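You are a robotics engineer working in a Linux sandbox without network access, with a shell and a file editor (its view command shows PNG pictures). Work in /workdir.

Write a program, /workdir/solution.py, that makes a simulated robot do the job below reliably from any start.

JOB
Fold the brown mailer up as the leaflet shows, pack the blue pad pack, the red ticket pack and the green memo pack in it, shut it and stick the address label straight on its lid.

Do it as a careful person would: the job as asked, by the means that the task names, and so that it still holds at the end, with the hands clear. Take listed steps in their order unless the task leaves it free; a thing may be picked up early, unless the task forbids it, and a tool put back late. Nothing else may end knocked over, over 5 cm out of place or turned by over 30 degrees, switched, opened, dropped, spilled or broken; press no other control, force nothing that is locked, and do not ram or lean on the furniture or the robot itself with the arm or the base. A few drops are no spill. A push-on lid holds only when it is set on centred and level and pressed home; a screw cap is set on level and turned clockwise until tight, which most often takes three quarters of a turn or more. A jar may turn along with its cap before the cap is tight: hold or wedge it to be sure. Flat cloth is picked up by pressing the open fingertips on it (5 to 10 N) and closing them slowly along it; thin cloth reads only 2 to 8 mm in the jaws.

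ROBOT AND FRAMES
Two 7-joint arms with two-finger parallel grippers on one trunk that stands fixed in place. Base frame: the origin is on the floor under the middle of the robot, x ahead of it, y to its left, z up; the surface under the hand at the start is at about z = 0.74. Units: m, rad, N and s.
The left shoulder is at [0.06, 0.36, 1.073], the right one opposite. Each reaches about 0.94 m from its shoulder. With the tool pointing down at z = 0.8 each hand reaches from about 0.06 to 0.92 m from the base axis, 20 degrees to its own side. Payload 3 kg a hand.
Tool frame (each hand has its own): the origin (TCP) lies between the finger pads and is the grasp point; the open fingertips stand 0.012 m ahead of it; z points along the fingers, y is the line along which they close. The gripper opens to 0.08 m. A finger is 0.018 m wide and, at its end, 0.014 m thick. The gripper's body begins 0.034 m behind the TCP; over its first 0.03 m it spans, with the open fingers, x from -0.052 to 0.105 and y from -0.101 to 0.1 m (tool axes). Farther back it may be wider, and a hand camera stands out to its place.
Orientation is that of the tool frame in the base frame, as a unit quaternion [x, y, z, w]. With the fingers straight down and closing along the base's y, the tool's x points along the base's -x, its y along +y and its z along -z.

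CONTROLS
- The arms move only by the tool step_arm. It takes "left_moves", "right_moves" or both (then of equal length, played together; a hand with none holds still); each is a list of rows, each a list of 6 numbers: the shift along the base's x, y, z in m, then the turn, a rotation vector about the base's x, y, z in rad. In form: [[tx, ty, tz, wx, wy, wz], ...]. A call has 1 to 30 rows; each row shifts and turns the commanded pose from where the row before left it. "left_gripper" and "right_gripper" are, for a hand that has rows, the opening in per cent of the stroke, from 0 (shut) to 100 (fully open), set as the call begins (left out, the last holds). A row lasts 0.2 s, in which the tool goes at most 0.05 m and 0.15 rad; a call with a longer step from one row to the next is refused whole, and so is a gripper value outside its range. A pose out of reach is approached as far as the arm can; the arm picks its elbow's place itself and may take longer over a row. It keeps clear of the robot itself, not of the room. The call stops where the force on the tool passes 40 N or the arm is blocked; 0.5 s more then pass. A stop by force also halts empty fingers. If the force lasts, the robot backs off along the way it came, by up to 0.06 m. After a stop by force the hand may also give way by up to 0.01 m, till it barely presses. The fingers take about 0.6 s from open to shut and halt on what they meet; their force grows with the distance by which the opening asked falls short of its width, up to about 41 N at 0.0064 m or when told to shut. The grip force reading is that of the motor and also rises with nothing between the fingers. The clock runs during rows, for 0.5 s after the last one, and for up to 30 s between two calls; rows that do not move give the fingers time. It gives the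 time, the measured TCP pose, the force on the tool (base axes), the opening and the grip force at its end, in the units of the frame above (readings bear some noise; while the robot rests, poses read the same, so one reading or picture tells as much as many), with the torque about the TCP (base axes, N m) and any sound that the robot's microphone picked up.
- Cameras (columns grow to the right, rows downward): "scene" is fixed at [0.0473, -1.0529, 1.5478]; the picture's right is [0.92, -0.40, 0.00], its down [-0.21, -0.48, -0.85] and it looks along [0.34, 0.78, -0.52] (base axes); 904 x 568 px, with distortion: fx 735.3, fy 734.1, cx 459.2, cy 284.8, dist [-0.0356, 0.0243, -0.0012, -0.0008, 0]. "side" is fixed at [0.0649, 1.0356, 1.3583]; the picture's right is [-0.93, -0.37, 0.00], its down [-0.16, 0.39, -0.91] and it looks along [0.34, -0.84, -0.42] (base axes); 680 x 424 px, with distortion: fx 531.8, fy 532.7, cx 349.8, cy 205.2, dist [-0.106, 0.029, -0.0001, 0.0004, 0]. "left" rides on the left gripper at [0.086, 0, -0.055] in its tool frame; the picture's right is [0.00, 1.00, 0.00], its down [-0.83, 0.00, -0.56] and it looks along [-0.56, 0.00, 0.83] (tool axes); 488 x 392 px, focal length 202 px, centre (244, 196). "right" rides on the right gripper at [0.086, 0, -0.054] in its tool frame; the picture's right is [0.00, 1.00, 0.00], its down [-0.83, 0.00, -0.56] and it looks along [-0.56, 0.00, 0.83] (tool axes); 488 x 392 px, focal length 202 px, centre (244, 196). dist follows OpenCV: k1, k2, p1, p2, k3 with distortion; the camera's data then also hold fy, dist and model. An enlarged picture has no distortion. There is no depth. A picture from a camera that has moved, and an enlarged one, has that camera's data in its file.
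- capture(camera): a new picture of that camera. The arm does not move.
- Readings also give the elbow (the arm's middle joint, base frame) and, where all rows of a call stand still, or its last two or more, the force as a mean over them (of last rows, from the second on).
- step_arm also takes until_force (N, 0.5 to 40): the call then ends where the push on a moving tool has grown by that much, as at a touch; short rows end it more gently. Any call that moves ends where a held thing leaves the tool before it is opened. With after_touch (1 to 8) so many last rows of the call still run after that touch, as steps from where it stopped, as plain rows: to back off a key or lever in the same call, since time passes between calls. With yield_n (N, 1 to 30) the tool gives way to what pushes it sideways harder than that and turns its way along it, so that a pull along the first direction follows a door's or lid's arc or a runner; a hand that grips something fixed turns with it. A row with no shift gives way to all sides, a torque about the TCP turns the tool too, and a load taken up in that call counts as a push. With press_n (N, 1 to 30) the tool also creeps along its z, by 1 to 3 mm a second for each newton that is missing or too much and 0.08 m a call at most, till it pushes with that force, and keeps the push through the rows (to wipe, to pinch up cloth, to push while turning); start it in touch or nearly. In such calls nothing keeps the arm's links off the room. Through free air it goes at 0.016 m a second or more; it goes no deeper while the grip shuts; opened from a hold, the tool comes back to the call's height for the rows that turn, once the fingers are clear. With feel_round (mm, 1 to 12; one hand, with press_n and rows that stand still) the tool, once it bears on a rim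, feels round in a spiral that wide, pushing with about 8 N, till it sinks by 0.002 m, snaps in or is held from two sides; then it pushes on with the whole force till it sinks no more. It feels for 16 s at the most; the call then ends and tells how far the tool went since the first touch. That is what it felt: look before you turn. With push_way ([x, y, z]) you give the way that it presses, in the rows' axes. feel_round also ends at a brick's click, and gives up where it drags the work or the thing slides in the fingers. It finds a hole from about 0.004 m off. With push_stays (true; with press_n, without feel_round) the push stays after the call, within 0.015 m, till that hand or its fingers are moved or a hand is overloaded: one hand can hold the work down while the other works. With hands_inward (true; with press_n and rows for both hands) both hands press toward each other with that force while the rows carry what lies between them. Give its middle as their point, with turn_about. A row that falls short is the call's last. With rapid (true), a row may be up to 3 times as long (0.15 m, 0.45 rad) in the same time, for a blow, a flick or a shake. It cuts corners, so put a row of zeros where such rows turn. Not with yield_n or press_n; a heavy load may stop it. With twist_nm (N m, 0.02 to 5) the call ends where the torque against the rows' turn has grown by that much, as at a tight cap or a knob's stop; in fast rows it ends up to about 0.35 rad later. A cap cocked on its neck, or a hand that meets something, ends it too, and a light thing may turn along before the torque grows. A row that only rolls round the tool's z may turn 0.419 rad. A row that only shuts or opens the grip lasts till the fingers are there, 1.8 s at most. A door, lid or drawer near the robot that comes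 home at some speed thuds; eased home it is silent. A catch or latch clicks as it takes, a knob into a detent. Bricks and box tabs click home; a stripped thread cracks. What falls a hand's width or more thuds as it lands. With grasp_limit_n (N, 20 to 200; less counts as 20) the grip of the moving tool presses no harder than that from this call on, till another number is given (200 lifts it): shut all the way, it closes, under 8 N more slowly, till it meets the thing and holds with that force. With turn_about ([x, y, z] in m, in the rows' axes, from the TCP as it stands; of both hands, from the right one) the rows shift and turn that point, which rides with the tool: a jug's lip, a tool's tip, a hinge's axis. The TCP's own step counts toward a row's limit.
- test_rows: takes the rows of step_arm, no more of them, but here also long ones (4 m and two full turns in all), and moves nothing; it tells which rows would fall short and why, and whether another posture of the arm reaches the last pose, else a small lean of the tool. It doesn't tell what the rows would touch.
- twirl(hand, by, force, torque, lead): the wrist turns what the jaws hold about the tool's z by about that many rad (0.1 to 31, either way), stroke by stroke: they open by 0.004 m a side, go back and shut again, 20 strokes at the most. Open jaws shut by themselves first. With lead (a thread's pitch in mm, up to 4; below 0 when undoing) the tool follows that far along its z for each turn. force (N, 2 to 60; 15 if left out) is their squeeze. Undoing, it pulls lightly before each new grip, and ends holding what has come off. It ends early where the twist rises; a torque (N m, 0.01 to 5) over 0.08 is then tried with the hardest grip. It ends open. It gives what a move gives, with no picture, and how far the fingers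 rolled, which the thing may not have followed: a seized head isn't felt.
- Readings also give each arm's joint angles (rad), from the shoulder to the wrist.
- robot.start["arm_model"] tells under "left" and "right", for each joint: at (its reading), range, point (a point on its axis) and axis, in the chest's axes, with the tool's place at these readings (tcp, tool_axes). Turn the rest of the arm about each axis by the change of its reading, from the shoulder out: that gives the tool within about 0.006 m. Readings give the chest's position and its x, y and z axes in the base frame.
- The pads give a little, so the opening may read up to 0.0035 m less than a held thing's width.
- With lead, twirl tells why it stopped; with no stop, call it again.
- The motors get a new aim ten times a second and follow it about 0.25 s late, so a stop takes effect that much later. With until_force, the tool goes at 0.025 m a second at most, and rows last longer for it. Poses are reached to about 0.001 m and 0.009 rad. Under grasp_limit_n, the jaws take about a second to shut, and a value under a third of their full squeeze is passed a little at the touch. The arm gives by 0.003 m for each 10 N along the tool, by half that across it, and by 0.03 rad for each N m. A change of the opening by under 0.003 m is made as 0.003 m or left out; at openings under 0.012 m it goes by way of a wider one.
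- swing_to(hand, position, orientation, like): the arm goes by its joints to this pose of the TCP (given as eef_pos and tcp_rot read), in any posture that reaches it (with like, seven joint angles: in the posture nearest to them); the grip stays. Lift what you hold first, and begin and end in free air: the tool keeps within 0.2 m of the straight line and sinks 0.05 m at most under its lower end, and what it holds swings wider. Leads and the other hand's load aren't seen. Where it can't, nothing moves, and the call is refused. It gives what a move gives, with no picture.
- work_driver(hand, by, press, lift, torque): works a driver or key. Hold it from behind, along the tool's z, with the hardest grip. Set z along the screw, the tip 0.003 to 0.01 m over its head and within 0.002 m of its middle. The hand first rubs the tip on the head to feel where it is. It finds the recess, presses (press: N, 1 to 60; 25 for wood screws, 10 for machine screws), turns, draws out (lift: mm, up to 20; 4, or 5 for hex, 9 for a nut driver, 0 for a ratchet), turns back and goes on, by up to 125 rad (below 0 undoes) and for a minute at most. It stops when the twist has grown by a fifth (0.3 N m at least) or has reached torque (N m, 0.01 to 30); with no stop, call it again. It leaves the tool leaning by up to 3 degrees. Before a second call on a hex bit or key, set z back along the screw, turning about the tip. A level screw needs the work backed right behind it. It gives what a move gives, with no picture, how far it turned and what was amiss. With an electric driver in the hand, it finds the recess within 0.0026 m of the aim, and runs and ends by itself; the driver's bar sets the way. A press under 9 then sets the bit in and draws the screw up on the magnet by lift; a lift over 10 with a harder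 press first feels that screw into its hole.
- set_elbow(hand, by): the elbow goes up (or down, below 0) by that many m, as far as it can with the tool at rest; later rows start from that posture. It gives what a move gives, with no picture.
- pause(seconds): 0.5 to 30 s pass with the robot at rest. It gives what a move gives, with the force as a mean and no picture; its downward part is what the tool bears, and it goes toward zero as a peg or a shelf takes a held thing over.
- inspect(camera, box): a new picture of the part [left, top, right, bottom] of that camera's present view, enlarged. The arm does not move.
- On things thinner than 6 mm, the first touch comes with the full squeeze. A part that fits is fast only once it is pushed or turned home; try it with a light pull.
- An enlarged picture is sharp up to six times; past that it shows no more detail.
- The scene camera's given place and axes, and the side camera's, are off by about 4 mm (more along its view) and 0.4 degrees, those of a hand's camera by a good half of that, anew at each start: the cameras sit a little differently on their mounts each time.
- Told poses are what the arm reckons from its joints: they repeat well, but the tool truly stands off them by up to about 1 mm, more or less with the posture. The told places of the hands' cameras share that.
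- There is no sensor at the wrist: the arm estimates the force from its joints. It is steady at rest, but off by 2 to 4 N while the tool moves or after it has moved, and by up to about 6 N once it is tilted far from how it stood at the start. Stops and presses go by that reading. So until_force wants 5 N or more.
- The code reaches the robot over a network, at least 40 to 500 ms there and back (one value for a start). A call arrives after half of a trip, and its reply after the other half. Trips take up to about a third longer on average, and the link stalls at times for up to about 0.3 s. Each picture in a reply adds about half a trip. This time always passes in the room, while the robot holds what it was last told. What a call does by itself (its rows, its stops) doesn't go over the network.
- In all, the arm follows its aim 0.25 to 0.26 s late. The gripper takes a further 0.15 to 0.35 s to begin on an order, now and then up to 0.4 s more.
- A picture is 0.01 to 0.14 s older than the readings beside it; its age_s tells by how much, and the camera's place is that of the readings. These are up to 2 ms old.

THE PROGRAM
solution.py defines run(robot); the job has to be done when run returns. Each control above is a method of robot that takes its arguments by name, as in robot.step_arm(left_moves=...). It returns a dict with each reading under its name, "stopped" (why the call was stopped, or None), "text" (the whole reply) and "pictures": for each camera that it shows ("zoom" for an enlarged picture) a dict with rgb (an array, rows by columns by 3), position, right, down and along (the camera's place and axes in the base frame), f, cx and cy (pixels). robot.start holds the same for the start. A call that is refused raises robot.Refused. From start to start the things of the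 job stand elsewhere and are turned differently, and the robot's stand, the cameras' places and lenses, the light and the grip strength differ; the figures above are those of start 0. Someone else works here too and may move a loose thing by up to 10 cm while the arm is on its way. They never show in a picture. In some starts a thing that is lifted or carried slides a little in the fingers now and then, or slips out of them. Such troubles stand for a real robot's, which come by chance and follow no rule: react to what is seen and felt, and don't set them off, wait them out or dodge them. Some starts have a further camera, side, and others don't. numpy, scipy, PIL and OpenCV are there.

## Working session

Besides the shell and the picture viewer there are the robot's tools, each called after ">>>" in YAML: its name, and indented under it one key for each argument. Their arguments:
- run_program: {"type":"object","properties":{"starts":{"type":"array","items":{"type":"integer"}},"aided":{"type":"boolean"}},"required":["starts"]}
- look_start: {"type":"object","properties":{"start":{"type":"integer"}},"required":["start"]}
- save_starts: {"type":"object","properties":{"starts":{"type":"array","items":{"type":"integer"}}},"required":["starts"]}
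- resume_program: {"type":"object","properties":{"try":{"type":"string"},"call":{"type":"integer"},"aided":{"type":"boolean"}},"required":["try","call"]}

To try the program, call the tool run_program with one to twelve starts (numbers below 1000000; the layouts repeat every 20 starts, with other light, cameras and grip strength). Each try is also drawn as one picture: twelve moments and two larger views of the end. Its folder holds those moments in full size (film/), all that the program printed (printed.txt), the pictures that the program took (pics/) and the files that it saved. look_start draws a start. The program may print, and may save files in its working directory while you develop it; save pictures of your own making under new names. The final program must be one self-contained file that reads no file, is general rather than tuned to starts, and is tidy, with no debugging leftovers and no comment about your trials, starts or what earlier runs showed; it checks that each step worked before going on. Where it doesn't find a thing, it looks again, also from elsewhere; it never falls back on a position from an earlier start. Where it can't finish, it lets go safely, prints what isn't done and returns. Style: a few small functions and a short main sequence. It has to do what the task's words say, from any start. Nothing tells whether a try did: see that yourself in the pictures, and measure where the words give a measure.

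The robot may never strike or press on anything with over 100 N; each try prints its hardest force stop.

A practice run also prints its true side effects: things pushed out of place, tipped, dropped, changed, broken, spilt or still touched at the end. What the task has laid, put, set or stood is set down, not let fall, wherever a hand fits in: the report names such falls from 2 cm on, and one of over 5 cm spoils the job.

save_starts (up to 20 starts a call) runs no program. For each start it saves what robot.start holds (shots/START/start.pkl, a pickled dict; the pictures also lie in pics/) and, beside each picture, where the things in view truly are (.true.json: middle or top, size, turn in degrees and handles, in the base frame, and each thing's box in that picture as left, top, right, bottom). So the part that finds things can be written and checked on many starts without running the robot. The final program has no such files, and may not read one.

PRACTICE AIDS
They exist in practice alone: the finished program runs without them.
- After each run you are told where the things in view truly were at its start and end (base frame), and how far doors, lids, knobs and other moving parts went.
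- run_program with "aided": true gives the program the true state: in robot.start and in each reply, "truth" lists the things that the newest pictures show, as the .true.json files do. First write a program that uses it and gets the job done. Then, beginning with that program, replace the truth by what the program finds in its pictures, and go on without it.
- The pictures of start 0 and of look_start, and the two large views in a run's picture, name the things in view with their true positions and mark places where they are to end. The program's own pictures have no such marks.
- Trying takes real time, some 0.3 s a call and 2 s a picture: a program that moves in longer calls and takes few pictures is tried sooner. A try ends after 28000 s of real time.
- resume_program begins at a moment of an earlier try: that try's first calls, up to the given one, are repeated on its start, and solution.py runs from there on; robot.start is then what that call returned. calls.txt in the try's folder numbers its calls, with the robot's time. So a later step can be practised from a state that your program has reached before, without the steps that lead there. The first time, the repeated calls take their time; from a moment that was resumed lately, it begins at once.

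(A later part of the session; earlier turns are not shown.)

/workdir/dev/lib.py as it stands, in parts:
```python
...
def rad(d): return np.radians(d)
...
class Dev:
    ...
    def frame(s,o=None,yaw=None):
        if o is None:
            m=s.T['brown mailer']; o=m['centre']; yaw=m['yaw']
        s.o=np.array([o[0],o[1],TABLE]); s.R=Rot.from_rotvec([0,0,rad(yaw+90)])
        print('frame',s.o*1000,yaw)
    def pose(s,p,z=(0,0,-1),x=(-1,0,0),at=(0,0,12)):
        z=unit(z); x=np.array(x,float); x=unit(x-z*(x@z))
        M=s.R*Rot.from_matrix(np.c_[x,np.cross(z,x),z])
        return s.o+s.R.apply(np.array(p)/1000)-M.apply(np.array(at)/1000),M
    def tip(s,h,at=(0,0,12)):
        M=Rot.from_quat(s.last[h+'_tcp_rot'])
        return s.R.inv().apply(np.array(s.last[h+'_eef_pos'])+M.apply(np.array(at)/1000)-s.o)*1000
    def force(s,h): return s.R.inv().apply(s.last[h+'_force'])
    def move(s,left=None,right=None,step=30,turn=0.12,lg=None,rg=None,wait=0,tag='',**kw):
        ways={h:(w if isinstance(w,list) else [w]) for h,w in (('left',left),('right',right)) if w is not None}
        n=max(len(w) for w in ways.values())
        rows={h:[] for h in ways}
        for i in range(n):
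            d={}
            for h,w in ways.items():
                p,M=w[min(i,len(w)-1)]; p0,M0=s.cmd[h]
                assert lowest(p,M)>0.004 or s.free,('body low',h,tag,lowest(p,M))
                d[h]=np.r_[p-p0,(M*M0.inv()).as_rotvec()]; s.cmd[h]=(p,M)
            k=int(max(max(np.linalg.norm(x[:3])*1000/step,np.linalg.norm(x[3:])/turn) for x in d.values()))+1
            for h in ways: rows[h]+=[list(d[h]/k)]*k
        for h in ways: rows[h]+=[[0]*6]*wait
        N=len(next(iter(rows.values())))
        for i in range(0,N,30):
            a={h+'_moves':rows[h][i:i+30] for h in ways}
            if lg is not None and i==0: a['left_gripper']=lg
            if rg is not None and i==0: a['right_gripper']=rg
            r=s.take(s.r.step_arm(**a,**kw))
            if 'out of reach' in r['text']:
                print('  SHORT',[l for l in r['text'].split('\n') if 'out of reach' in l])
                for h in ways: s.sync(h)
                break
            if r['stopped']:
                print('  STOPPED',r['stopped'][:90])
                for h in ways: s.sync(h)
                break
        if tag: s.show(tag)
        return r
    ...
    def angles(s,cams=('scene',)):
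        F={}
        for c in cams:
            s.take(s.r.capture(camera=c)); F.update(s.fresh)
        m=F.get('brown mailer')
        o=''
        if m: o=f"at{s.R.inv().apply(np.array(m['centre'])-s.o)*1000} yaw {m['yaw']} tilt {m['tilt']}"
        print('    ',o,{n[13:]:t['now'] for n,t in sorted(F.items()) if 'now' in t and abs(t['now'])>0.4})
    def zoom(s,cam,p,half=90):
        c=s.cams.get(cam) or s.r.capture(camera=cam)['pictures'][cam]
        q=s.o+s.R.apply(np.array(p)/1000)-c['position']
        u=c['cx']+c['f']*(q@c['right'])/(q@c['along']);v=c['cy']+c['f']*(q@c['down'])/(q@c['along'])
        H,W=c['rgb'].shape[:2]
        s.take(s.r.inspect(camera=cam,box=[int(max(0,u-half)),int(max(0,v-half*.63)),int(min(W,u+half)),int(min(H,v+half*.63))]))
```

>>> resume_program:
  try: "006_start18"
  call: 29
  aided: true

```text
start 18: the program ran to its end; ended at 166 s after 47 calls; force stops 3, the hardest at 62 N; side effects: mailer front is still touched; mailer lid is still touched; picture: runs/007_start18/film.png
truly, at the start (base frame, m): brown mailer middle [0.395, -0.028, 0.741], turned -95.0 degrees; blue pad pack middle [0.601, 0.227, 0.748], turned -161.0 degrees; brown mailer inside top [0.399, -0.029, 0.743], turned -95.0 degrees; red ticket pack middle [0.578, 0.139, 0.748], turned 178.0 degrees; green memo pack middle [0.365, 0.236, 0.748], turned -151.0 degrees; address label middle [0.562, -0.269, 0.816], turned -122.0 degrees; label feeder middle [0.606, -0.298, 0.777], turned -122.0 degrees; brown mailer right lid wing middle [0.558, -0.14, 0.741], turned to 0.0 degrees (shut 90.0, open 0.0); brown mailer right back ear middle [0.472, -0.138, 0.741], turned to 0.0 degrees (shut 90.0, open 0.0); brown mailer tuck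 flap middle [0.648, -0.049, 0.741], turned to -0.0 degrees (shut 90.0, open 0.0); brown mailer lid middle [0.567, -0.043, 0.741], turned to -0.0 degrees (shut 90.0, open 0.0); brown mailer left inner wall middle [0.411, 0.167, 0.741], turned to -0.0 degrees (shut 90.0, open 0.0); brown mailer back wall middle [0.482, -0.036, 0.741], turned to -0.0 degrees (shut 90.0, open 0.0); brown mailer left wall top middle [0.408, 0.129, 0.741], turned to -0.0 degrees (shut 90.0, open 0.0); brown mailer right wall top middle [0.382, -0.186, 0.741], turned to -0.0 degrees (shut 90.0, open 0.0); brown mailer right outer wall middle [0.385, -0.147, 0.741], turned to -0.0 degrees (shut 90.0, open 0.0)
truly, at the end (base frame, m): brown mailer middle [0.415, -0.03, 0.741], turned -94.0 degrees; blue pad pack middle [0.601, 0.227, 0.748], turned -161.0 degrees; brown mailer inside top [0.419, -0.031, 0.743], turned -94.0 degrees; red ticket pack middle [0.578, 0.139, 0.748], turned 178.0 degrees; green memo pack middle [0.365, 0.236, 0.748], turned -151.0 degrees; address label middle [0.562, -0.269, 0.816], turned -122.0 degrees; brown mailer front wall middle [0.392, -0.029, 0.763], turned to 142.9 degrees (shut 90.0, open 0.0); brown mailer lid middle [0.588, -0.042, 0.741], turned to 0.0 degrees (shut 90.0, open 0.0); brown mailer back wall middle [0.502, -0.036, 0.741], turned to -0.0 degrees (shut 90.0, open 0.0); brown mailer right front ear middle [0.38, -0.13, 0.767], turned to -17.0 degrees (shut 90.0, open 0.0); brown mailer left lid wing middle [0.593, 0.056, 0.742], turned to 0.3 degrees (shut 90.0, open 0.0); brown mailer right outer wall middle [0.408, -0.149, 0.742], turned to 0.2 degrees (shut 90.0, open 0.0); brown mailer left back ear middle [0.508, 0.066, 0.742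], turned to 0.4 degrees (shut 90.0, open 0.0); brown mailer right lid wing middle [0.58, -0.14, 0.742], turned to 0.3 degrees (shut 90.0, open 0.0); brown mailer tuck flap middle [0.669, -0.047, 0.742], turned to 0.1 degrees (shut 90.0, open 0.0); brown mailer right back ear middle [0.494, -0.139, 0.742], turned to 0.4 degrees (shut 90.0, open 0.0)
truly, parts that move: brown mailer right lid wing turns from 90 (shut) to 0 (open) degrees: 0 at the start, 0 to 0.3 on the way, 0.3 at the end; brown mailer right back ear turns from 90 (shut) to 0 (open) degrees: 0 at the start, 0 to 0.4 on the way, 0.4 at the end; brown mailer tuck flap turns from 90 (shut) to 0 (open) degrees: -0 at the start, -0 to 0.1 on the way, 0.1 at the end; brown mailer lid turns from 90 (shut) to 0 (open) degrees: -0 at the start, -0 to 0.1 on the way, 0 at the end; brown mailer left inner wall turns from 90 (shut) to 0 (open) degrees: -0 at the start, -0 to -0 on the way, -0 at the end; brown mailer back wall turns from 90 (shut) to 0 (open) degrees: -0 at the start, -0 to 0.2 on the way, -0 at the end; brown mailer left wall top turns from 90 (shut) to 0 (open) degrees: -0 at the start, -0 to -0 on the way, -0 at the end; brown mailer right wall top turns from 90 (shut) to 0 (open) degrees: -0 at the start, -0 to -0 on the way, -0 at the end
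-0.1] 0.4d F[-0.2 -0.9  0.6] w0.0
[126.6] press: L tip[145.9  10.8   6.4] err[ 0.  -0.1 -0.4] 0.3d F[-5.7  5.6 23.8] w0.0 R tip[-109.9  -28.9  120.1] err[0.1 1.1 0.1] 0.4d F[-0.2 -0.9  0.5] w0.0
[132.3] 135: L tip[146.1  10.7   6.3] err[ 0.2 -0.2 -0.5] 0.2d F[-5.6  3.8 25.1] w0.0 R tip[-22.1 -29.3  40.8] err[-0.4  0.7  0.3] 0.4d F[-2.6 -1.9  4. ] w0.0
     at[ 0.1 -1.   1. ] yaw -94.0 tilt 0 {'front wall': 135.5, 'right front ear': -1.2}
[137.3] back: L tip[146.2  10.6   6.3] err[ 0.2 -0.3 -0.5] 0.4d F[-5.   3.8 24.7] w0.0 R tip[-97.4 -29.1  44.1] err[-1.4  0.8  2.4] 0.5d F[-5.8 -3.8 10.9] w0.0
     at[ 0.1 -1.   2. ] yaw -94.0 tilt 0 {'front wall': 59.1, 'left front ear': -1.4, 'right front ear': -1.4}
[143.0] 150: L tip[147.5  10.7   6.5] err[ 1.5 -0.2 -0.3] 0.4d F[-3.7  4.  26. ] w0.0 R tip[-14.8 -29.1  34.2] err[-2.2  0.9  4.9] 0.4d F[-11.2  -5.   18.2] w0.0
     at[ 2.1 -0.9  1. ] yaw -94.0 tilt 0 {'front wall': 145.2, 'right front ear': -15.6}
[148.1] back: L tip[147.5  10.7   6.5] err[ 1.5 -0.2 -0.3] 0.5d F[-3.7  3.8 24.4] w0.0 R tip[-83.8 -29.4  49.2] err[ 0.4  0.6 -0.5] 0.4d F[ 0.7 -1.2  0.9] w0.0
     at[ 2.1 -0.9  2. ] yaw -94.0 tilt 0 {'front wall': 81.1, 'left front ear': -5.9, 'right front ear': -5.9}
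  STOPPED stopped in row 22 (right hand): the force on the tool passed its limit at 62 N (the readin
[153.3] 160: L tip[150.1  10.8   6.7] err[ 4. -0.  0.] 1.0d F[1.8 0.6 2.4] w0.0 R tip[-10.3 -28.6  33.6] err[0. 0. 0.] 0.0d F[-3.2 -0.   8.5] w0.0
     at[ 7.1 -0.5  1. ] yaw -94.0 tilt 0 {'front wall': 144.6, 'right front ear': -18.0}
[158.6] back: L tip[150.1  10.7   6.7] err[ 4.  -0.1  0. ] 1.0d F[1.7 0.4 2.8] w0.0 R tip[-75.5 -30.2  51.3] err[-0.2 -0.2 -1.9] 0.3d F[-0.5 -0.3  0.4] w0.0
     at[ 7.1 -0.5  2. ] yaw -94.0 tilt 0 {'front wall': 84.1, 'right front ear': -7.3}
  STOPPED stopped in row 20 (right hand): the force on the tool passed its limit at 47 N (the readin
[163.8] 170: L tip[150.9  10.7   6.7] err[ 4.8 -0.2  0. ] 0.8d F[ 0.8 -0.3  0. ] w0.0 R tip[-10.6 -29.5  31.4] err[0. 0. 0.] 0.0d F[-1.3 -0.4  6. ] w0.0
     at[12.  -0.2  1. ] yaw -94.0 tilt 0 {'front wall': 141.9, 'right front ear': -16.7}
  STOPPED stopped in row 4 (right hand): the force on the tool passed its limit at 49 N (the reading
[165.8] back: L tip[151.3  10.7   6.7] err[ 5.2 -0.1  0. ] 1.0d F[ 1.6  0.1 -0.7] w0.0 R tip[ -6.9 -29.1  31.1] err[0. 0. 0.] 0.0d F[-1.1 -0.2  6.9] w0.0
     at[15.  1.  1.] yaw -94.0 tilt 0 {'front wall': 143.1, 'right front ear': -17.6}
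```

```bash
cd /workdir; cat $(ls -d runs/* | tail -1)/printed.txt | sed 's/L tip.*R tip/R tip/' | head -36
```

```text
frame [399. -30. 740.] -94.0
[77.5] apart: R tip[-139.9  -30.4  120. ] err[ 0.1 -0.5  0. ] 0.3d F[-0.5 -1.5  0.4] w24.0
[79.0] ready: R tip[-112.2  -35.6   67.3] err[ 0.8 -0.6  0. ] 0.1d F[ 0.4 -0.1  0.4] w24.0
[80.5] round: R tip[-88.2 -34.8  40.9] err[ 0.2  0.2 -0.1] 0.2d F[ 0.  -0.6  0.6] w24.0
[82.8] pinch: R tip[-88.3 -34.7  41.1] err[0.2 0.3 0.1] 0.2d F[ 0.3 -0.6  0.7] w2.5
     at[0. 0. 2.] yaw -94.0 tilt 0 {'front wall': 46.5}
[85.5] 70: R tip[-70.1 -34.6  52.5] err[-0.1  0.4  0.3] 0.3d F[-0.2 -2.4  1.7] w2.7
     at[0.9 1.1 2. ] yaw -94.0 tilt 0 {'front wall': 68.3}
[88.2] 90: R tip[-51.7 -35.4  56.2] err[-0.1 -0.4  0.7] 0.1d F[-2.  -0.4  1.2] w2.7
     at[1.  0.1 2. ] yaw -94.0 tilt 0 {'front wall': 88.4}
[90.8] 110: R tip[-32.5 -34.3  52.9] err[0.6 0.7 0.7] 0.3d F[-1.1 -2.5  4.6] w2.7
     at[0.9 1.1 1. ] yaw -94.0 tilt 0 {'front wall': 109.4}
[94.5] back: R tip[-78.3 -34.5  48.6] err[0.2 0.4 0.3] 0.3d F[-1.  -0.1  3.9] w2.7
     at[0.9 1.1 2. ] yaw -94.0 tilt 0 {'front wall': 57.2}
[102.7] 125: R tip[-20.  -34.2  46.8] err[0.6 0.7 1. ] 0.3d F[0.6 0.2 4.5] w2.7
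     at[0. 0. 1.] yaw -94.0 tilt 0 {'front wall': 124.5}
[106.3] back: R tip[-70.2 -34.9  53.2] err[-0.2  0.   1. ] 0.2d F[-0.3 -0.6  1. ] w2.7
     at[ 0.1 -1.   2. ] yaw -94.0 tilt 0 {'front wall': 65.9}
     at[1.  0.1 2. ] yaw -94.0 tilt 0 {'front wall': 65.9}
frame [400. -30. 740.] -94.0
[122.9] near: R tip[-109.6  -28.9  119.9] err[ 0.4  1.1 -0.1] 0.4d F[-0.5 -0.8  0.6] w0.0
  STOPPED stopped in row 2 (left hand): the force on the tool changed by as much as was asked; the c
[124.1] touch: R tip[-109.5  -29.   119.9] err[ 0.5  1.  -0.1] 0.4d F[-0.2 -0.9  0.6] w0.0
[126.6] press: R tip[-109.9  -28.9  120.1] err[0.1 1.1 0.1] 0.4d F[-0.2 -0.9  0.5] w0.0
[132.3] 135: R tip[-22.1 -29.3  40.8] err[-0.4  0.7  0.3] 0.4d F[-2.6 -1.9  4. ] w0.0
     at[ 0.1 -1.   1. ] yaw -94.0 tilt 0 {'front wall': 135.5, 'right front ear': -1.2}
[137.3] back: R tip[-97.4 -29.1  44.1] err[-1.4  0.8  2.4] 0.5d F[-5.8 -3.8 10.9] w0.0
     at[ 0.1 -1.   2. ] yaw -94.0 tilt 0 {'front wall': 59.1, 'left front ear': -1.4, 'right front ear': -1.4}
[143.0] 150: R tip[-14.8 -29.1  34.2] err[-2.2  0.9  4.9] 0.4d F[-11.2  -5.   18.2] w0.0
     at[ 2.1 -0.9  1. ] yaw -94.0 tilt 0 {'front wall': 145.2, 'right front ear': -15.6}
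[148.1] back: R tip[-83.8 -29.4  49.2] err[ 0.4  0.6 -0.5] 0.4d F[ 0.7 -1.2  0.9] w0.0
     at[ 2.1 -0.9  2. ] yaw -94.0 tilt 0 {'front wall': 81.1, 'left front ear': -5.9, 'right front ear': -5.9}
  STOPPED stopped in row 22 (right hand): the force on the tool passed its limit at 62 N (the readin
[153.3] 160: R tip[-10.3 -28.6  33.6] err[0. 0. 0.] 0.0d F[-3.2 -0.   8.5] w0.0
     at[ 7.1 -0.5  1. ] yaw -94.0 tilt 0 {'front wall': 144.6, 'right front ear': -18.0}
[158.6] back: R tip[-75.5 -30.2  51.3] err[-0.2 -0.2 -1.9] 0.3d F[-0.5 -0.3  0.4] w0.0
```

```bash
cd /workdir; cat >> dev/lib.py <<'EOF'
    def pin(s,h,p,z,x,n=25):
        p=np.array(p,float)
        s.move(**{h:s.pose(p+(0,0,60),z,x)})
        s.move(**{h:s.pose(p+(0,0,15),z,x)})
        s.move(**{h:s.pose(p,z,x)},until_force=6,step=4)
        s.move(**{h:s.cmd[h]},wait=8,press_n=n,push_way=[0,0,-1],push_stays=True,tag='pin')
EOF
cat > dev/e1.py <<'EOF'
def run(robot):
    d=Dev(robot); d.frame()
    P=d.pose
    d.move(left=P((0,150,200),x=(0,1,0)),right=P((-20,-250,200),x=(0,-1,0)),lg=0,rg=0)
    d.pin('left',(25,55,0),(0,-0.45,-1),(0,1,0),28)
    def e(a): return np.array([np.cos(rad(a)),np.sin(rad(a))])
    def pt(a,b,s): return np.array([83.2,1.5])+71.1*e(a)+6.7*e((a+b)/2)+s*e(b)
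    def F(c): return P((-25,-c[0],c[1]),(0,0,-1),(0,-1,0),at=(0,0,3))
    def edge(a,b,pre): return F(pt(a,b,69-pre)+(9,0))
    def face(a,b,s): return F(pt(a,b,s)+11.5*e(b-90))
    d.move(right=F((248,40)))
    d.move(right=F((248,10.3)),step=8,tag='down')
    d.move(right=F((235,10.3)),step=4,wait=2,tag='in')
    d.angles()
    for a,b in ((5,10),(10,20),(20,40),(30,60),(45,90)):
        d.move(right=edge(a,b,5),step=6,wait=2,tag=f'{a} {b}'); d.angles()
    for a,b,s in ((55,110,55),(70,135,45),(80,160,40),(90,185,40),(90,210,40),(90,235,40),(90,250,38),(90,260,36),(90,265,36),(90,270,36),(90,275,36)):
        d.move(right=face(a,b,s),step=6,wait=2,tag=f'{a} {b}'); d.angles()
    d.zoom('scene',(0,-70,40))
    d.move(right=face(90,245,36),step=6,wait=2,tag=f'off'); d.angles()
    d.zoom('scene',(0,-70,40))
EOF
cat dev/lib.py dev/e1.py > solution.py
```

```text
(no output)
```

>>> run_program:
  starts: [18]
  aided: true

```text
start 18: the program ran to its end; ended at 53 s after 45 calls; force stops 0; side effects: mailer is still touched; picture: runs/008_start18/film.png
truly, at the start (base frame, m): brown mailer middle [0.395, -0.028, 0.741], turned -95.0 degrees; blue pad pack middle [0.601, 0.227, 0.748], turned -161.0 degrees; brown mailer inside top [0.399, -0.029, 0.743], turned -95.0 degrees; red ticket pack middle [0.578, 0.139, 0.748], turned 178.0 degrees; green memo pack middle [0.365, 0.236, 0.748], turned -151.0 degrees; address label middle [0.562, -0.269, 0.816], turned -122.0 degrees; label feeder middle [0.606, -0.298, 0.777], turned -122.0 degrees; brown mailer right lid wing middle [0.558, -0.14, 0.741], turned to 0.0 degrees (shut 90.0, open 0.0); brown mailer right back ear middle [0.472, -0.138, 0.741], turned to 0.0 degrees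 (shut 90.0, open 0.0); brown mailer tuck flap middle [0.648, -0.049, 0.741], turned to -0.0 degrees (shut 90.0, open 0.0); brown mailer lid middle [0.567, -0.043, 0.741], turned to -0.0 degrees (shut 90.0, open 0.0); brown mailer left inner wall middle [0.411, 0.167, 0.741], turned to -0.0 degrees (shut 90.0, open 0.0); brown mailer back wall middle [0.482, -0.036, 0.741], turned to -0.0 degrees (shut 90.0, open 0.0); brown mailer left wall top middle [0.408, 0.129, 0.741], turned to -0.0 degrees (shut 90.0, open 0.0); brown mailer right wall top middle [0.382, -0.186, 0.741], turned to -0.0 degrees (shut 90.0, open 0.0); brown mailer right outer wall middle [0.385, -0.147, 0.741], turned to -0.0 degrees (shut 90.0, open 0.0)
truly, at the end (base frame, m): brown mailer middle [0.396, -0.028, 0.741], turned -95.0 degrees; blue pad pack middle [0.601, 0.227, 0.748], turned -161.0 degrees; brown mailer inside top [0.4, -0.028, 0.743], turned -95.0 degrees; red ticket pack middle [0.578, 0.139, 0.748], turned 178.0 degrees; green memo pack middle [0.365, 0.236, 0.748], turned -151.0 degrees; address label middle [0.562, -0.269, 0.816], turned -122.0 degrees; brown mailer left outer wall middle [0.407, 0.091, 0.741], turned to 0.0 degrees (shut 90.0, open 0.0); brown mailer right outer wall middle [0.385, -0.146, 0.741], turned to -0.0 degrees (shut 90.0, open 0.0); brown mailer left back ear middle [0.49, 0.067, 0.742], turned to 0.0 degrees (shut 90.0, open 0.0); brown mailer right front ear middle [0.302, -0.122, 0.742], turned to 0.0 degrees (shut 90.0, open 0.0); brown mailer back wall middle [0.483, -0.035, 0.741], turned to 0.0 degrees (shut 90.0, open 0.0); brown mailer front wall middle [0.31, -0.02, 0.742], turned to 0.0 degrees (shut 90.0, open 0.0); brown mailer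 left wall top middle [0.41, 0.13, 0.742], turned to -0.0 degrees (shut 90.0, open 0.0); brown mailer right wall top middle [0.382, -0.185, 0.742], turned to 1.0 degrees (shut 90.0, open 0.0); brown mailer left front ear middle [0.32, 0.082, 0.742], turned to 0.0 degrees (shut 90.0, open 0.0); brown mailer right back ear middle [0.472, -0.137, 0.742], turned to 0.0 degrees (shut 90.0, open 0.0)
truly, parts that move: brown mailer right lid wing turns from 90 (shut) to 0 (open) degrees: 0 at the start, 0 to 0 on the way, 0 at the end; brown mailer right back ear turns from 90 (shut) to 0 (open) degrees: 0 at the start, 0 to 0 on the way, 0 at the end; brown mailer tuck flap turns from 90 (shut) to 0 (open) degrees: -0 at the start, -0 to -0 on the way, -0 at the end; brown mailer lid turns from 90 (shut) to 0 (open) degrees: -0 at the start, -0 to -0 on the way, 0 at the end; brown mailer left inner wall turns from 90 (shut) to 0 (open) degrees: -0 at the start, -0 to -0 on the way, -0 at the end; brown mailer back wall turns from 90 (shut) to 0 (open) degrees: -0 at the start, -0 to -0 on the way, 0 at the end; brown mailer left wall top turns from 90 (shut) to 0 (open) degrees: -0 at the start, -0 to -0 on the way, -0 at the end; brown mailer right wall top turns from 90 (shut) to 0 (open) degrees: -0 at the start, -0 to 1 on the way, 1 at the end
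t 0 {'right wall top': 1.0}
  SHORT ['right hand out of reach, approached as far as the arm can: row 1 (row 1: the arm would meet the other arm; short by 0.005 m and 0.0 rad)']
[39.1] 90 210: L tip[25.  55.5  6.5] err[ 1.   0.9 -0.5] 0.3d F[-5.1  2.  28.1] w0.0 R tip[-26.2 -61.3  94. ] err[0. 0. 0.] 0.0d F[-0.9 -0.4  0.5] w0.0
     at[0.9 1.1 1. ] yaw -95.0 tilt 0 {'right wall top': 1.0}
  SHORT ['right hand out of reach, approached as far as the arm can: row 1 (row 1: the arm would meet the other arm; short by 0.006 m and 0.0 rad)']
[40.3] 90 235: L tip[25.  55.5  6.5] err[ 1.   0.9 -0.5] 0.3d F[-5.   2.1 27.9] w0.0 R tip[-26.2 -61.3  94. ] err[0. 0. 0.] 0.0d F[-0.9 -0.5  0.5] w0.0
     at[0.9 1.1 1. ] yaw -95.0 tilt 0 {'right wall top': 1.0}
  SHORT ['right hand out of reach, approached as far as the arm can: row 1 (row 1: the arm would meet the other arm; short by 0.006 m and 0.0 rad)']
[41.6] 90 250: L tip[25.  55.5  6.5] err[ 1.   0.9 -0.5] 0.3d F[-4.9  2.1 27.9] w0.0 R tip[-26.2 -61.3  94. ] err[0. 0. 0.] 0.0d F[-0.9 -0.4  0.5] w0.0
     at[0.9 1.1 1. ] yaw -95.0 tilt 0 {'right wall top': 1.0}
  SHORT ['right hand out of reach, approached as far as the arm can: row 1 (row 1: the arm would meet the other arm; short by 0.005 m and 0.0 rad)']
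[42.9] 90 260: L tip[25.  55.5  6.5] err[ 1.   0.9 -0.5] 0.3d F[-4.8  2.1 27.9] w0.0 R tip[-26.2 -61.3  94. ] err[0. 0. 0.] 0.0d F[-0.9 -0.4  0.5] w0.0
     at[0.9 1.1 1. ] yaw -95.0 tilt 0 {'right wall top': 1.0}
[46.5] 90 265: L tip[25.1 55.5  6.5] err[ 1.1  0.9 -0.5] 0.3d F[-4.7  1.9 27.7] w0.0 R tip[-25.1 -62.   28.1] err[-0.1 -0.1 -0.9] 0.3d F[-1.  -0.9  1. ] w0.0
     at[1.  0.1 1. ] yaw -95.0 tilt 0 {'right wall top': 1.0}
[48.2] 90 270: L tip[25.1 55.5  6.5] err[ 1.1  0.9 -0.5] 0.3d F[-4.7  1.7 27.7] w0.0 R tip[-25.2 -64.9  27.4] err[-0.1  0.1 -0.2] 0.3d F[-0.3 -0.8  0.6] w0.0
     at[1.  0.1 1. ] yaw -95.0 tilt 0 {'right wall top': 1.0}
[49.8] 90 275: L tip[25.1 55.5  6.5] err[ 1.1  0.9 -0.5] 0.3d F[-4.6  1.7 28. ] w0.0 R tip[-25.3 -68.3  25.2] err[-0.2 -0.2 -1.2] 0.3d F[-0.3 -0.1  1. ] w0.0
     at[1.  0.1 1. ] yaw -95.0 tilt 0 {'right wall top': 1.0}
  SHORT ['right hand out of reach, approached as far as the arm can: row 3 (row 3: the arm would meet the other arm; short by 0.005 m and 0.0 rad)']
[51.8] off: L tip[25.1 55.5  6.5] err[ 1.1  0.9 -0.5] 0.3d F[-4.6  1.6 27.9] w0.0 R tip[-24.4 -60.6  30.7] err[0. 0. 0.] 0.0d F[-0.1 -1.2  0.2] w0.0
     at[1.  0.1 1. ] yaw -95.0 tilt 0 {'right wall top': 1.0}
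```

```bash
cd /workdir; cat $(ls -d runs/* | tail -1)/printed.txt | sed 's/L tip.*R tip/R tip/' | head -30
```

```text
frame [395. -28. 740.] -95.0
  STOPPED stopped in row 4 (left hand): the force on the tool changed by as much as was asked; the c
[10.7] pin: R tip[ -20.6 -250.5  200.7] err[-0.5 -0.5  0.7] 0.3d F[-0.6 -1.5  0.1] w0.0
[14.1] down: R tip[ -25.9 -248.7    1.7] err[-0.9 -0.7  0.4] 0.2d F[ 0.1 -1.   0.4] w0.0
[16.0] in: R tip[ -26.7 -238.6    1.7] err[-1.6 -3.5  0.4] 0.6d F[ -0.9 -11.    0.6] w0.0
     at[1.  0.1 1. ] yaw -95.0 tilt 0 {}
[17.9] 5 10: R tip[ -25.3 -233.8   11.4] err[-0.3 -1.1  0.7] 0.2d F[-1.7 -0.8  0.2] w0.0
     at[0.9 1.1 1. ] yaw -95.0 tilt 0 {'right inner wall': 1.0, 'right wall top': 1.0}
[20.1] 10 20: R tip[ -25.2 -229.1   28.9] err[-0.2 -0.3  0.4] 0.3d F[-0.4 -1.1  0.2] w0.0
     at[0.9 1.1 1. ] yaw -95.0 tilt 0 {'right inner wall': 1.0, 'right wall top': 1.0}
[23.0] 20 40: R tip[ -25.7 -215.    62. ] err[-0.7 -1.2  0.7] 0.3d F[ 0.1 -2.   0.9] w0.0
     at[0.9 1.1 1. ] yaw -95.0 tilt 0 {'right inner wall': 1.0, 'right wall top': 1.0}
[25.6] 30 60: R tip[ -26.  -191.4   88.5] err[-1.  -1.   0.3] 0.3d F[ 0.1 -1.5  0. ] w0.0
     at[0.9 1.1 1. ] yaw -95.0 tilt 0 {'right inner wall': 1.0, 'right wall top': 1.0}
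[28.9] 45 90: R tip[ -26.3 -146.6  114. ] err[-1.3 -1.6  1. ] 0.2d F[-0.8 -1.6 -0.7] w0.0
     at[0.9 1.1 1. ] yaw -95.0 tilt 0 {'right inner wall': 1.0, 'right wall top': 1.0}
[31.5] 55 110: R tip[ -26.1 -118.1  114.1] err[-1.1 -1.3  1.1] 0.3d F[-1.3 -2.1  0.2] w0.0
     at[0.9 1.1 1. ] yaw -95.0 tilt 0 {'right wall top': 1.0}
[34.1] 70 135: R tip[-26.3 -83.5 106.8] err[-1.3 -1.1  1. ] 0.2d F[ 0.1 -1.4  0.4] w0.0
     at[0.9 1.1 1. ] yaw -95.0 tilt 0 {'right wall top': 1.0}
[36.6] 80 160: R tip[-25.8 -61.2  94.6] err[-0.8 -2.7  1.8] 0.3d F[-1.3 -0.7  0.4] w0.0
     at[0.9 1.1 1. ] yaw -95.0 tilt 0 {'right wall top': 1.0}
  SHORT ['right hand out of reach, approached as far as the arm can: row 1 (row 1: the arm would meet the other arm; short by 0.005 m and 0.0 rad)']
[37.8] 90 185: R tip[-25.8 -61.2  94.6] err[0. 0. 0.] 0.0d F[-1.3 -0.7  0.4] w0.0
     at[0.9 1.1 1. ] yaw -95.0 tilt 0 {'right wall top': 1.0}
  SHORT ['right hand out of reach, approached as far as the arm can: row 1 (row 1: the arm would meet the other arm; short by 0.005 m and 0.0 rad)']
[39.1] 90 210: R tip[-26.2 -61.3  94. ] err[0. 0. 0.] 0.0d F[-0.9 -0.4  0.5] w0.0
     at[0.9 1.1 1. ] yaw -95.0 tilt 0 {'right wall top': 1.0}
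  SHORT ['right hand out of reach, approached as far as the arm can: row 1 (row 1: the arm would meet the other arm; short by 0.006 m and 0.0 rad)']
[40.3] 90 235: R tip[-26.2 -61.3  94. ] err[0. 0. 0.] 0.0d F[-0.9 -0.5  0.5] w0.0
```

View /workdir/runs/008_start18/film.png

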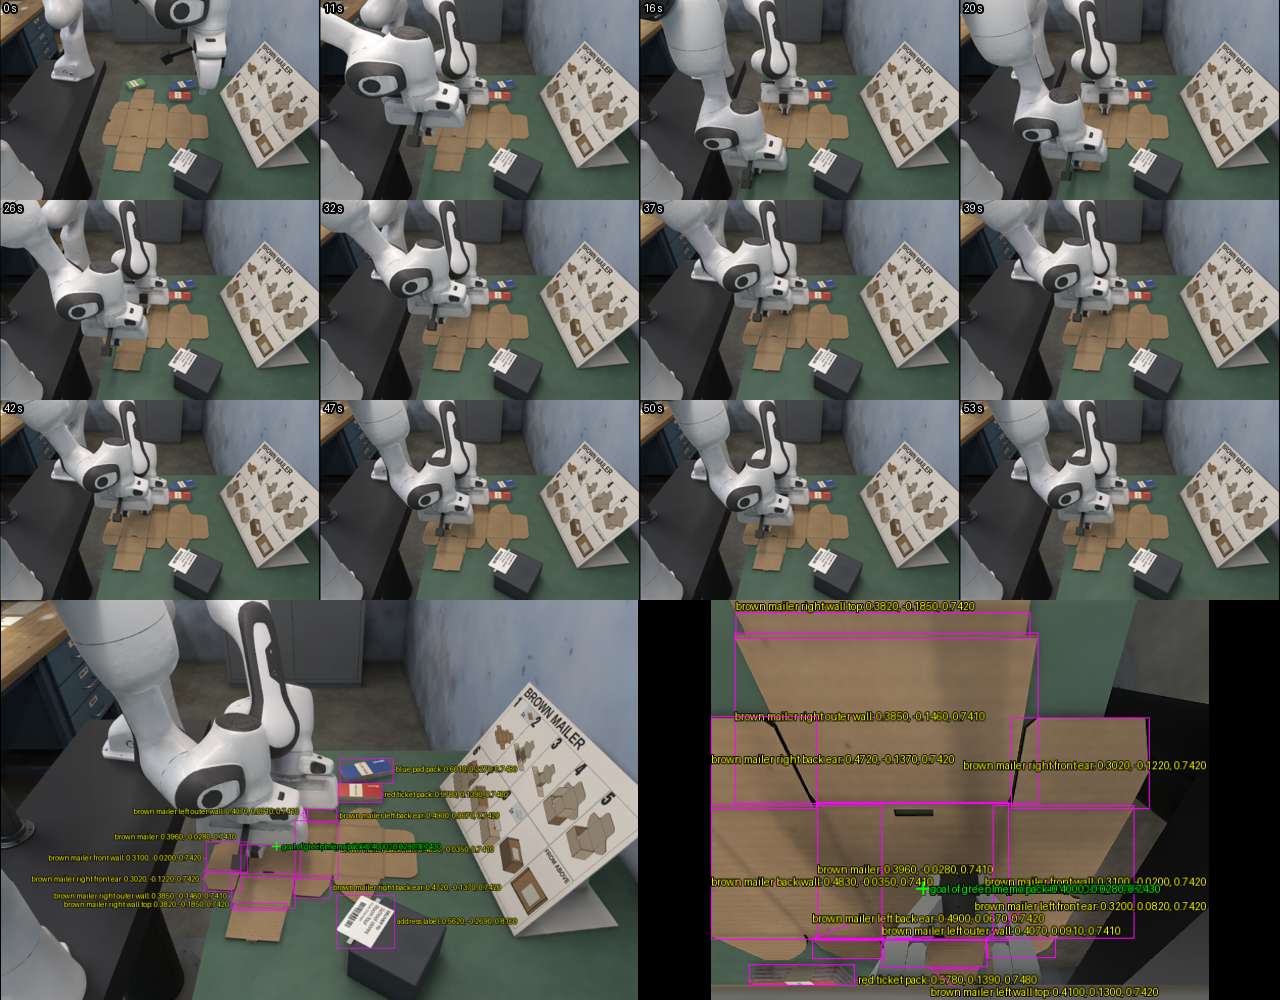

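```bash
cd /workdir; cat > dev/e1.py <<'EOF'
import re
def run(robot):
    d=Dev(robot); d.frame()
    P=d.pose
    d.move(left=P((-20,300,250),x=(0,1,0)),right=P((0,-300,150)),lg=0,rg=0)
    out=[]
    def touch(z,x,at,tag):
        d.move(right=P((0,-300,30),z,x,at))
        d.move(right=P((0,-300,9),z,x,at),step=10)
        d.move(right=P((0,-300,-6),z,x,at),step=4,until_force=6)
        d.move(right=d.cmd['right'],wait=6,press_n=10,push_way=[0,0,-1],push_stays=True)
        out.append(f"{tag} h={d.tip('right',at)[2]:.1f} F={d.force('right')[2]:.0f}")
        d.move(right=P((0,-300,30),z,x,at))
    for a in (0,10,20,30,40,-20):
        touch((-np.sin(rad(a)),0,-np.cos(rad(a))),(-1,0,0),(0,0,12),f'about y {a}')
    for a in (10,18,-18):
        touch((0,np.sin(rad(a)),-np.cos(rad(a))),(-1,0,0),(0,0,12),f'about x {a}')
    d.move(right=P((0,-300,50)),rg=100)
    for a in (15,30):
        touch((0,np.sin(rad(a)),-np.cos(rad(a))),(-1,0,0),(0,-53.5,12),f'open about x {a}')
    d.move(right=P((0,-200,200)),rg=0)
    for name,xl,zl,xr in (('boxes',(0,1,0),(0,0,-1),(0,-1,0)),('ends',(-1,0,0),(0,0,-1),(-1,0,0)),('box-end',(0,1,0),(0,0,-1),(-1,0,0)),('lean',(0,1,0),(0,-0.45,-1),(0,-1,0))):
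        d.move(left=P((0,60,200),zl,xl),right=P((0,-240,200),x=xr))
        res=[]
        for du,dh in ((0,0),(-50,0),(50,0),(100,0),(-100,0),(150,0),(0,50),(0,100),(0,-50),(0,-100)):
            rows=[list(d.R.apply([du/1000,0,dh/1000]))+[0,0,0]]+[list(d.R.apply([0,0.3,0]))+[0,0,0]]
            t=robot.test_rows(right_moves=rows)['text']
            m=re.findall(r'short by ([0-9.]+)',t)
            if not res: out.append(t[:600])
            res.append((du,dh,m))
        out.append(f'{name} {res}')
    print('\n'.join(out))
EOF
cat dev/lib.py dev/e1.py > solution.py
```

```text
(no output)
```

>>> run_program:
  starts: [10]
  aided: true

```text
start 10: the program crashed; ended at 31 s after 23 calls; force stops 0; side effects: none; picture: runs/009_start10/film.png
truly, at the start (base frame, m): brown mailer middle [0.527, -0.008, 0.741], turned -105.0 degrees; blue pad pack middle [0.729, 0.252, 0.748], turned 151.0 degrees; brown mailer inside top [0.531, -0.009, 0.743], turned -105.0 degrees; red ticket pack middle [0.733, 0.136, 0.748], turned 30.0 degrees; green memo pack middle [0.49, 0.24, 0.748], turned 83.0 degrees; address label middle [0.643, -0.294, 0.816], turned -89.0 degrees; brown mailer left inner wall middle [0.577, 0.181, 0.741], turned to -0.0 degrees (shut 90.0, open 0.0); brown mailer left wall top middle [0.567, 0.144, 0.741], turned to -0.0 degrees (shut 90.0, open 0.0); label feeder middle [0.696, -0.293, 0.777], turned -89.0 degrees; brown mailer right back ear middle [0.583, -0.13, 0.741], turned to 0.0 degrees (shut 90.0, open 0.0); brown mailer right lid wing middle [0.667, -0.147, 0.741], turned to 0.0 degrees (shut 90.0, open 0.0); brown mailer right wall top middle [0.486, -0.161, 0.741], turned to -0.0 degrees (shut 90.0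, open 0.0); brown mailer left outer wall middle [0.557, 0.107, 0.741], turned to -0.0 degrees (shut 90.0, open 0.0); brown mailer right inner wall middle [0.477, -0.198, 0.741], turned to -0.0 degrees (shut 90.0, open 0.0); brown mailer right outer wall middle [0.496, -0.123, 0.741], turned to -0.0 degrees (shut 90.0, open 0.0); brown mailer left front ear middle [0.47, 0.113, 0.741], turned to -0.0 degrees (shut 90.0, open 0.0)
truly, at the end (base frame, m): brown mailer middle [0.527, -0.008, 0.741], turned -105.0 degrees; blue pad pack middle [0.729, 0.252, 0.748], turned 151.0 degrees; brown mailer inside top [0.531, -0.009, 0.743], turned -105.0 degrees; red ticket pack middle [0.733, 0.136, 0.748], turned 30.0 degrees; green memo pack middle [0.49, 0.24, 0.748], turned 83.0 degrees; address label middle [0.643, -0.294, 0.816], turned -89.0 degrees; brown mailer right inner wall middle [0.477, -0.198, 0.741], turned to -0.0 degrees (shut 90.0, open 0.0); brown mailer right wall top middle [0.486, -0.161, 0.741], turned to -0.0 degrees (shut 90.0, open 0.0); brown mailer right outer wall middle [0.496, -0.123, 0.741], turned to -0.0 degrees (shut 90.0, open 0.0); brown mailer right back ear middle [0.583, -0.13, 0.741], turned to 0.0 degrees (shut 90.0, open 0.0); brown mailer right front ear middle [0.418, -0.086, 0.741], turned to -0.0 degrees (shut 90.0, open 0.0); label feeder middle [0.696, -0.293, 0.777], turned -89.0 degrees; brown mailer right lid wing middle [0.667, -0.147, 0.741], turned to 0.0 degrees (shut 90.0, open 0.0); brown mailer left inner wall middle [0.577, 0.181, 0.741], turned to -0.0 degrees (shut 90.0, open 0.0); brown mailer left wall top middle [0.567, 0.144, 0.741], turned to -0.0 degrees (shut 90.0, open 0.0); brown mailer back wall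 middle [0.611, -0.031, 0.741], turned to -0.0 degrees (shut 90.0, open 0.0)
truly, parts that move: brown mailer left inner wall turns from 90 (shut) to 0 (open) degrees: -0 at the start, -0 to -0 on the way, -0 at the end; brown mailer left wall top turns from 90 (shut) to 0 (open) degrees: -0 at the start, -0 to -0 on the way, -0 at the end; brown mailer right back ear turns from 90 (shut) to 0 (open) degrees: 0 at the start, 0 to 0 on the way, 0 at the end; brown mailer right lid wing turns from 90 (shut) to 0 (open) degrees: 0 at the start, 0 to 0 on the way, 0 at the end; brown mailer right wall top turns from 90 (shut) to 0 (open) degrees: -0 at the start, -0 to -0 on the way, -0 at the end; brown mailer left outer wall turns from 90 (shut) to 0 (open) degrees: -0 at the start, -0 to -0 on the way, -0 at the end; brown mailer right inner wall turns from 90 (shut) to 0 (open) degrees: -0 at the start, -0 to -0 on the way, -0 at the end; brown mailer right outer wall turns from 90 (shut) to 0 (open) degrees: -0 at the start, -0 to -0 on the way, -0 at the end
frame [527.  -8. 740.] -105.0
  STOPPED stopped in row 4 (right hand): the force on the tool changed by as much as was asked; the 
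  STOPPED stopped in row 3 (right hand): the force on the tool changed by as much as was asked; the 
  STOPPED stopped in row 3 (right hand): the force on the tool changed by as much as was asked; the 
  STOPPED stopped in row 2 (right hand): the force on the tool changed by as much as was asked; the 
Traceback (most recent call last):
  File "solution.py", line 110, in run
    touch((-np.sin(rad(a)),0,-np.cos(rad(a))),(-1,0,0),(0,0,12),f'about y {a}')
    ~~~~~^^^^^^^^^^^^^^^^^^^^^^^^^^^^^^^^^^^^^^^^^^^^^^^^^^^^^^^^^^^^^^^^^^^^^^
  File "solution.py", line 105, in touch
    d.move(right=P((0,-300,-6),z,x,at),step=4,until_force=6)
    ~~~~~~^^^^^^^^^^^^^^^^^^^^^^^^^^^^^^^^^^^^^^^^^^^^^^^^^^
  File "solution.py", line 46, in move
    assert lowest(p,M)>0.004 or s.free,('body low',h,tag,lowest(p,M))
           ^^^^^^^^^^^^^^^^^^^^^^^^^^^
AssertionError: ('body low', 'right', '', np.float64(0.0034735331109627676))
```

```bash
cd /workdir; sed -i 's/P=d.pose$/P=d.pose; d.free=True/' dev/e1.py; sed -i "s/print('  STOPPED',r\['stopped'\]\[:90\])/'as much as was asked' in r['stopped'] or print('  STOPPED',r['stopped'][:120])/" dev/lib.py; cat dev/lib.py dev/e1.py > solution.py
```

```text
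(no output)
```

>>> run_program:
  starts: [10]
  aided: true

```text
start 10: the program ran to its end; ended at 93 s after 102 calls; force stops 0; side effects: none; picture: runs/010_start10/film.png
truly, at the start (base frame, m): brown mailer middle [0.527, -0.008, 0.741], turned -105.0 degrees; blue pad pack middle [0.729, 0.252, 0.748], turned 151.0 degrees; brown mailer inside top [0.531, -0.009, 0.743], turned -105.0 degrees; red ticket pack middle [0.733, 0.136, 0.748], turned 30.0 degrees; green memo pack middle [0.49, 0.24, 0.748], turned 83.0 degrees; address label middle [0.643, -0.294, 0.816], turned -89.0 degrees; brown mailer left inner wall middle [0.577, 0.181, 0.741], turned to -0.0 degrees (shut 90.0, open 0.0); brown mailer left wall top middle [0.567, 0.144, 0.741], turned to -0.0 degrees (shut 90.0, open 0.0); label feeder middle [0.696, -0.293, 0.777], turned -89.0 degrees; brown mailer right back ear middle [0.583, -0.13, 0.741], turned to 0.0 degrees (shut 90.0, open 0.0); brown mailer right lid wing middle [0.667, -0.147, 0.741], turned to 0.0 degrees (shut 90.0, open 0.0); brown mailer right wall top middle [0.486, -0.161, 0.741], turned to -0.0 degrees (shut 90.0, open 0.0); brown mailer left outer wall middle [0.557, 0.107, 0.741], turned to -0.0 degrees (shut 90.0, open 0.0); brown mailer right inner wall middle [0.477, -0.198, 0.741], turned to -0.0 degrees (shut 90.0, open 0.0); brown mailer right outer wall middle [0.496, -0.123, 0.741], turned to -0.0 degrees (shut 90.0, open 0.0); brown mailer left front ear middle [0.47, 0.113, 0.741], turned to -0.0 degrees (shut 90.0, open 0.0)
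truly, at the end (base frame, m): brown mailer middle [0.527, -0.008, 0.741], turned -105.0 degrees; blue pad pack middle [0.729, 0.252, 0.748], turned 151.0 degrees; brown mailer inside top [0.531, -0.009, 0.743], turned -105.0 degrees; red ticket pack middle [0.733, 0.136, 0.748], turned 30.0 degrees; green memo pack middle [0.49, 0.24, 0.748], turned 83.0 degrees; address label middle [0.643, -0.294, 0.816], turned -89.0 degrees; brown mailer right inner wall middle [0.477, -0.198, 0.741], turned to -0.0 degrees (shut 90.0, open 0.0); brown mailer left outer wall middle [0.557, 0.107, 0.741], turned to -0.0 degrees (shut 90.0, open 0.0); brown mailer right wall top middle [0.486, -0.161, 0.741], turned to -0.0 degrees (shut 90.0, open 0.0); brown mailer left wall top middle [0.567, 0.144, 0.741], turned to -0.0 degrees (shut 90.0, open 0.0); brown mailer left front ear middle [0.47, 0.113, 0.741], turned to -0.0 degrees (shut 90.0, open 0.0); brown mailer left back ear middle [0.636, 0.069, 0.741], turned to 0.0 degrees (shut 90.0, open 0.0); brown mailer front wall middle [0.443, 0.014, 0.741], turned to 0.0 degrees (shut 90.0, open 0.0); brown mailer back wall middle [0.611, -0.031, 0.741], turned to -0.0 degrees (shut 90.0, open 0.0); brown mailer right outer wall middle [0.496, -0.123, 0.741], turned to -0.0 degrees (shut 90.0, open 0.0); brown mailer left inner wall middle [0.577, 0.181, 0.741], turned to -0.0 degrees (shut 90.0, open 0.0)
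truly, parts that move: brown mailer left inner wall turns from 90 (shut) to 0 (open) degrees: -0 at the start, -0 to -0 on the way, -0 at the end; brown mailer left wall top turns from 90 (shut) to 0 (open) degrees: -0 at the start, -0 to -0 on the way, -0 at the end; brown mailer right back ear turns from 90 (shut) to 0 (open) degrees: 0 at the start, 0 to 0 on the way, 0 at the end; brown mailer right lid wing turns from 90 (shut) to 0 (open) degrees: 0 at the start, 0 to 0 on the way, 0 at the end; brown mailer right wall top turns from 90 (shut) to 0 (open) degrees: -0 at the start, -0 to -0 on the way, -0 at the end; brown mailer left outer wall turns from 90 (shut) to 0 (open) degrees: -0 at the start, -0 to -0 on the way, -0 at the end; brown mailer right inner wall turns from 90 (shut) to 0 (open) degrees: -0 at the start, -0 to -0 on the way, -0 at the end; brown mailer right outer wall turns from 90 (shut) to 0 (open) degrees: -0 at the start, -0 to -0 on the way, -0 at the end
frame [527.  -8. 740.] -105.0
about y 0 h=0.3 F=10
about y 10 h=1.9 F=10
about y 20 h=3.4 F=10
about y 30 h=4.6 F=10
about y 40 h=6.0 F=11
about y -20 h=3.2 F=11
about x 10 h=2.6 F=10
about x 18 h=4.5 F=10
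about x -18 h=4.5 F=10
open about x 15 h=0.4 F=11
open about x 30 h=0.5 F=9
right hand would fall short: row 2 (row 2: the arm would meet the other arm; short by 0.095 m and 0.0 rad; no clear posture reaches the last pose from here)
boxes [(0, 0, ['0.095']), (-50, 0, ['0.122']), (50, 0, ['0.076']), (100, 0, ['0.032']), (-100, 0, ['0.142']), (150, 0, ['0.021']), (0, 50, ['0.095']), (0, 100, ['0.11']), (0, -50, ['0.091']), (0, -100, ['0.099'])]
right hand would fall short: row 2 (row 2: the arm would meet the other arm; short by 0.091 m and 0.0 rad; no clear posture reaches the last pose from here)
ends [(0, 0, ['0.091']), (-50, 0, ['0.126']), (50, 0, ['0.075']), (100, 0, ['0.021']), (-100, 0, ['0.146']), (150, 0, ['0.021']), (0, 50, ['0.151']), (0, 100, ['0.151']), (0, -50, ['0.171']), (0, -100, ['0.15'])]
right hand would fall short: row 2 (row 2: the arm would meet the other arm; short by 0.097 m and 0.0 rad; no clear posture reaches the last pose from here)
box-end [(0, 0, ['0.097']), (-50, 0, ['0.122']), (50, 0, ['0.082']), (100, 0, ['0.021']), (-100, 0, ['0.142']), (150, 0, ['0.021']), (0, 50, ['0.15']), (0, 100, ['0.151']), (0, -50, ['0.091']), (0, -100, ['0.099'])]
right hand would fall short: row 2 (row 2: the arm would meet the other arm; short by 0.058 m and 0.0 rad; no clear posture reaches the last pose from here; it does with the tool turned by [0.244, -0.07, 0.0] rad about the base axes)
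lean [(0, 0, ['0.058']), (-50, 0, ['0.094']), (50, 0, ['0.011']), (100, 0, []), (-100, 0, ['0.094']), (150, 0, []), (0, 50, ['0.06']), (0, 100, ['0.064']), (0, -50, ['0.046']), (0, -100, ['0.072'])]
```

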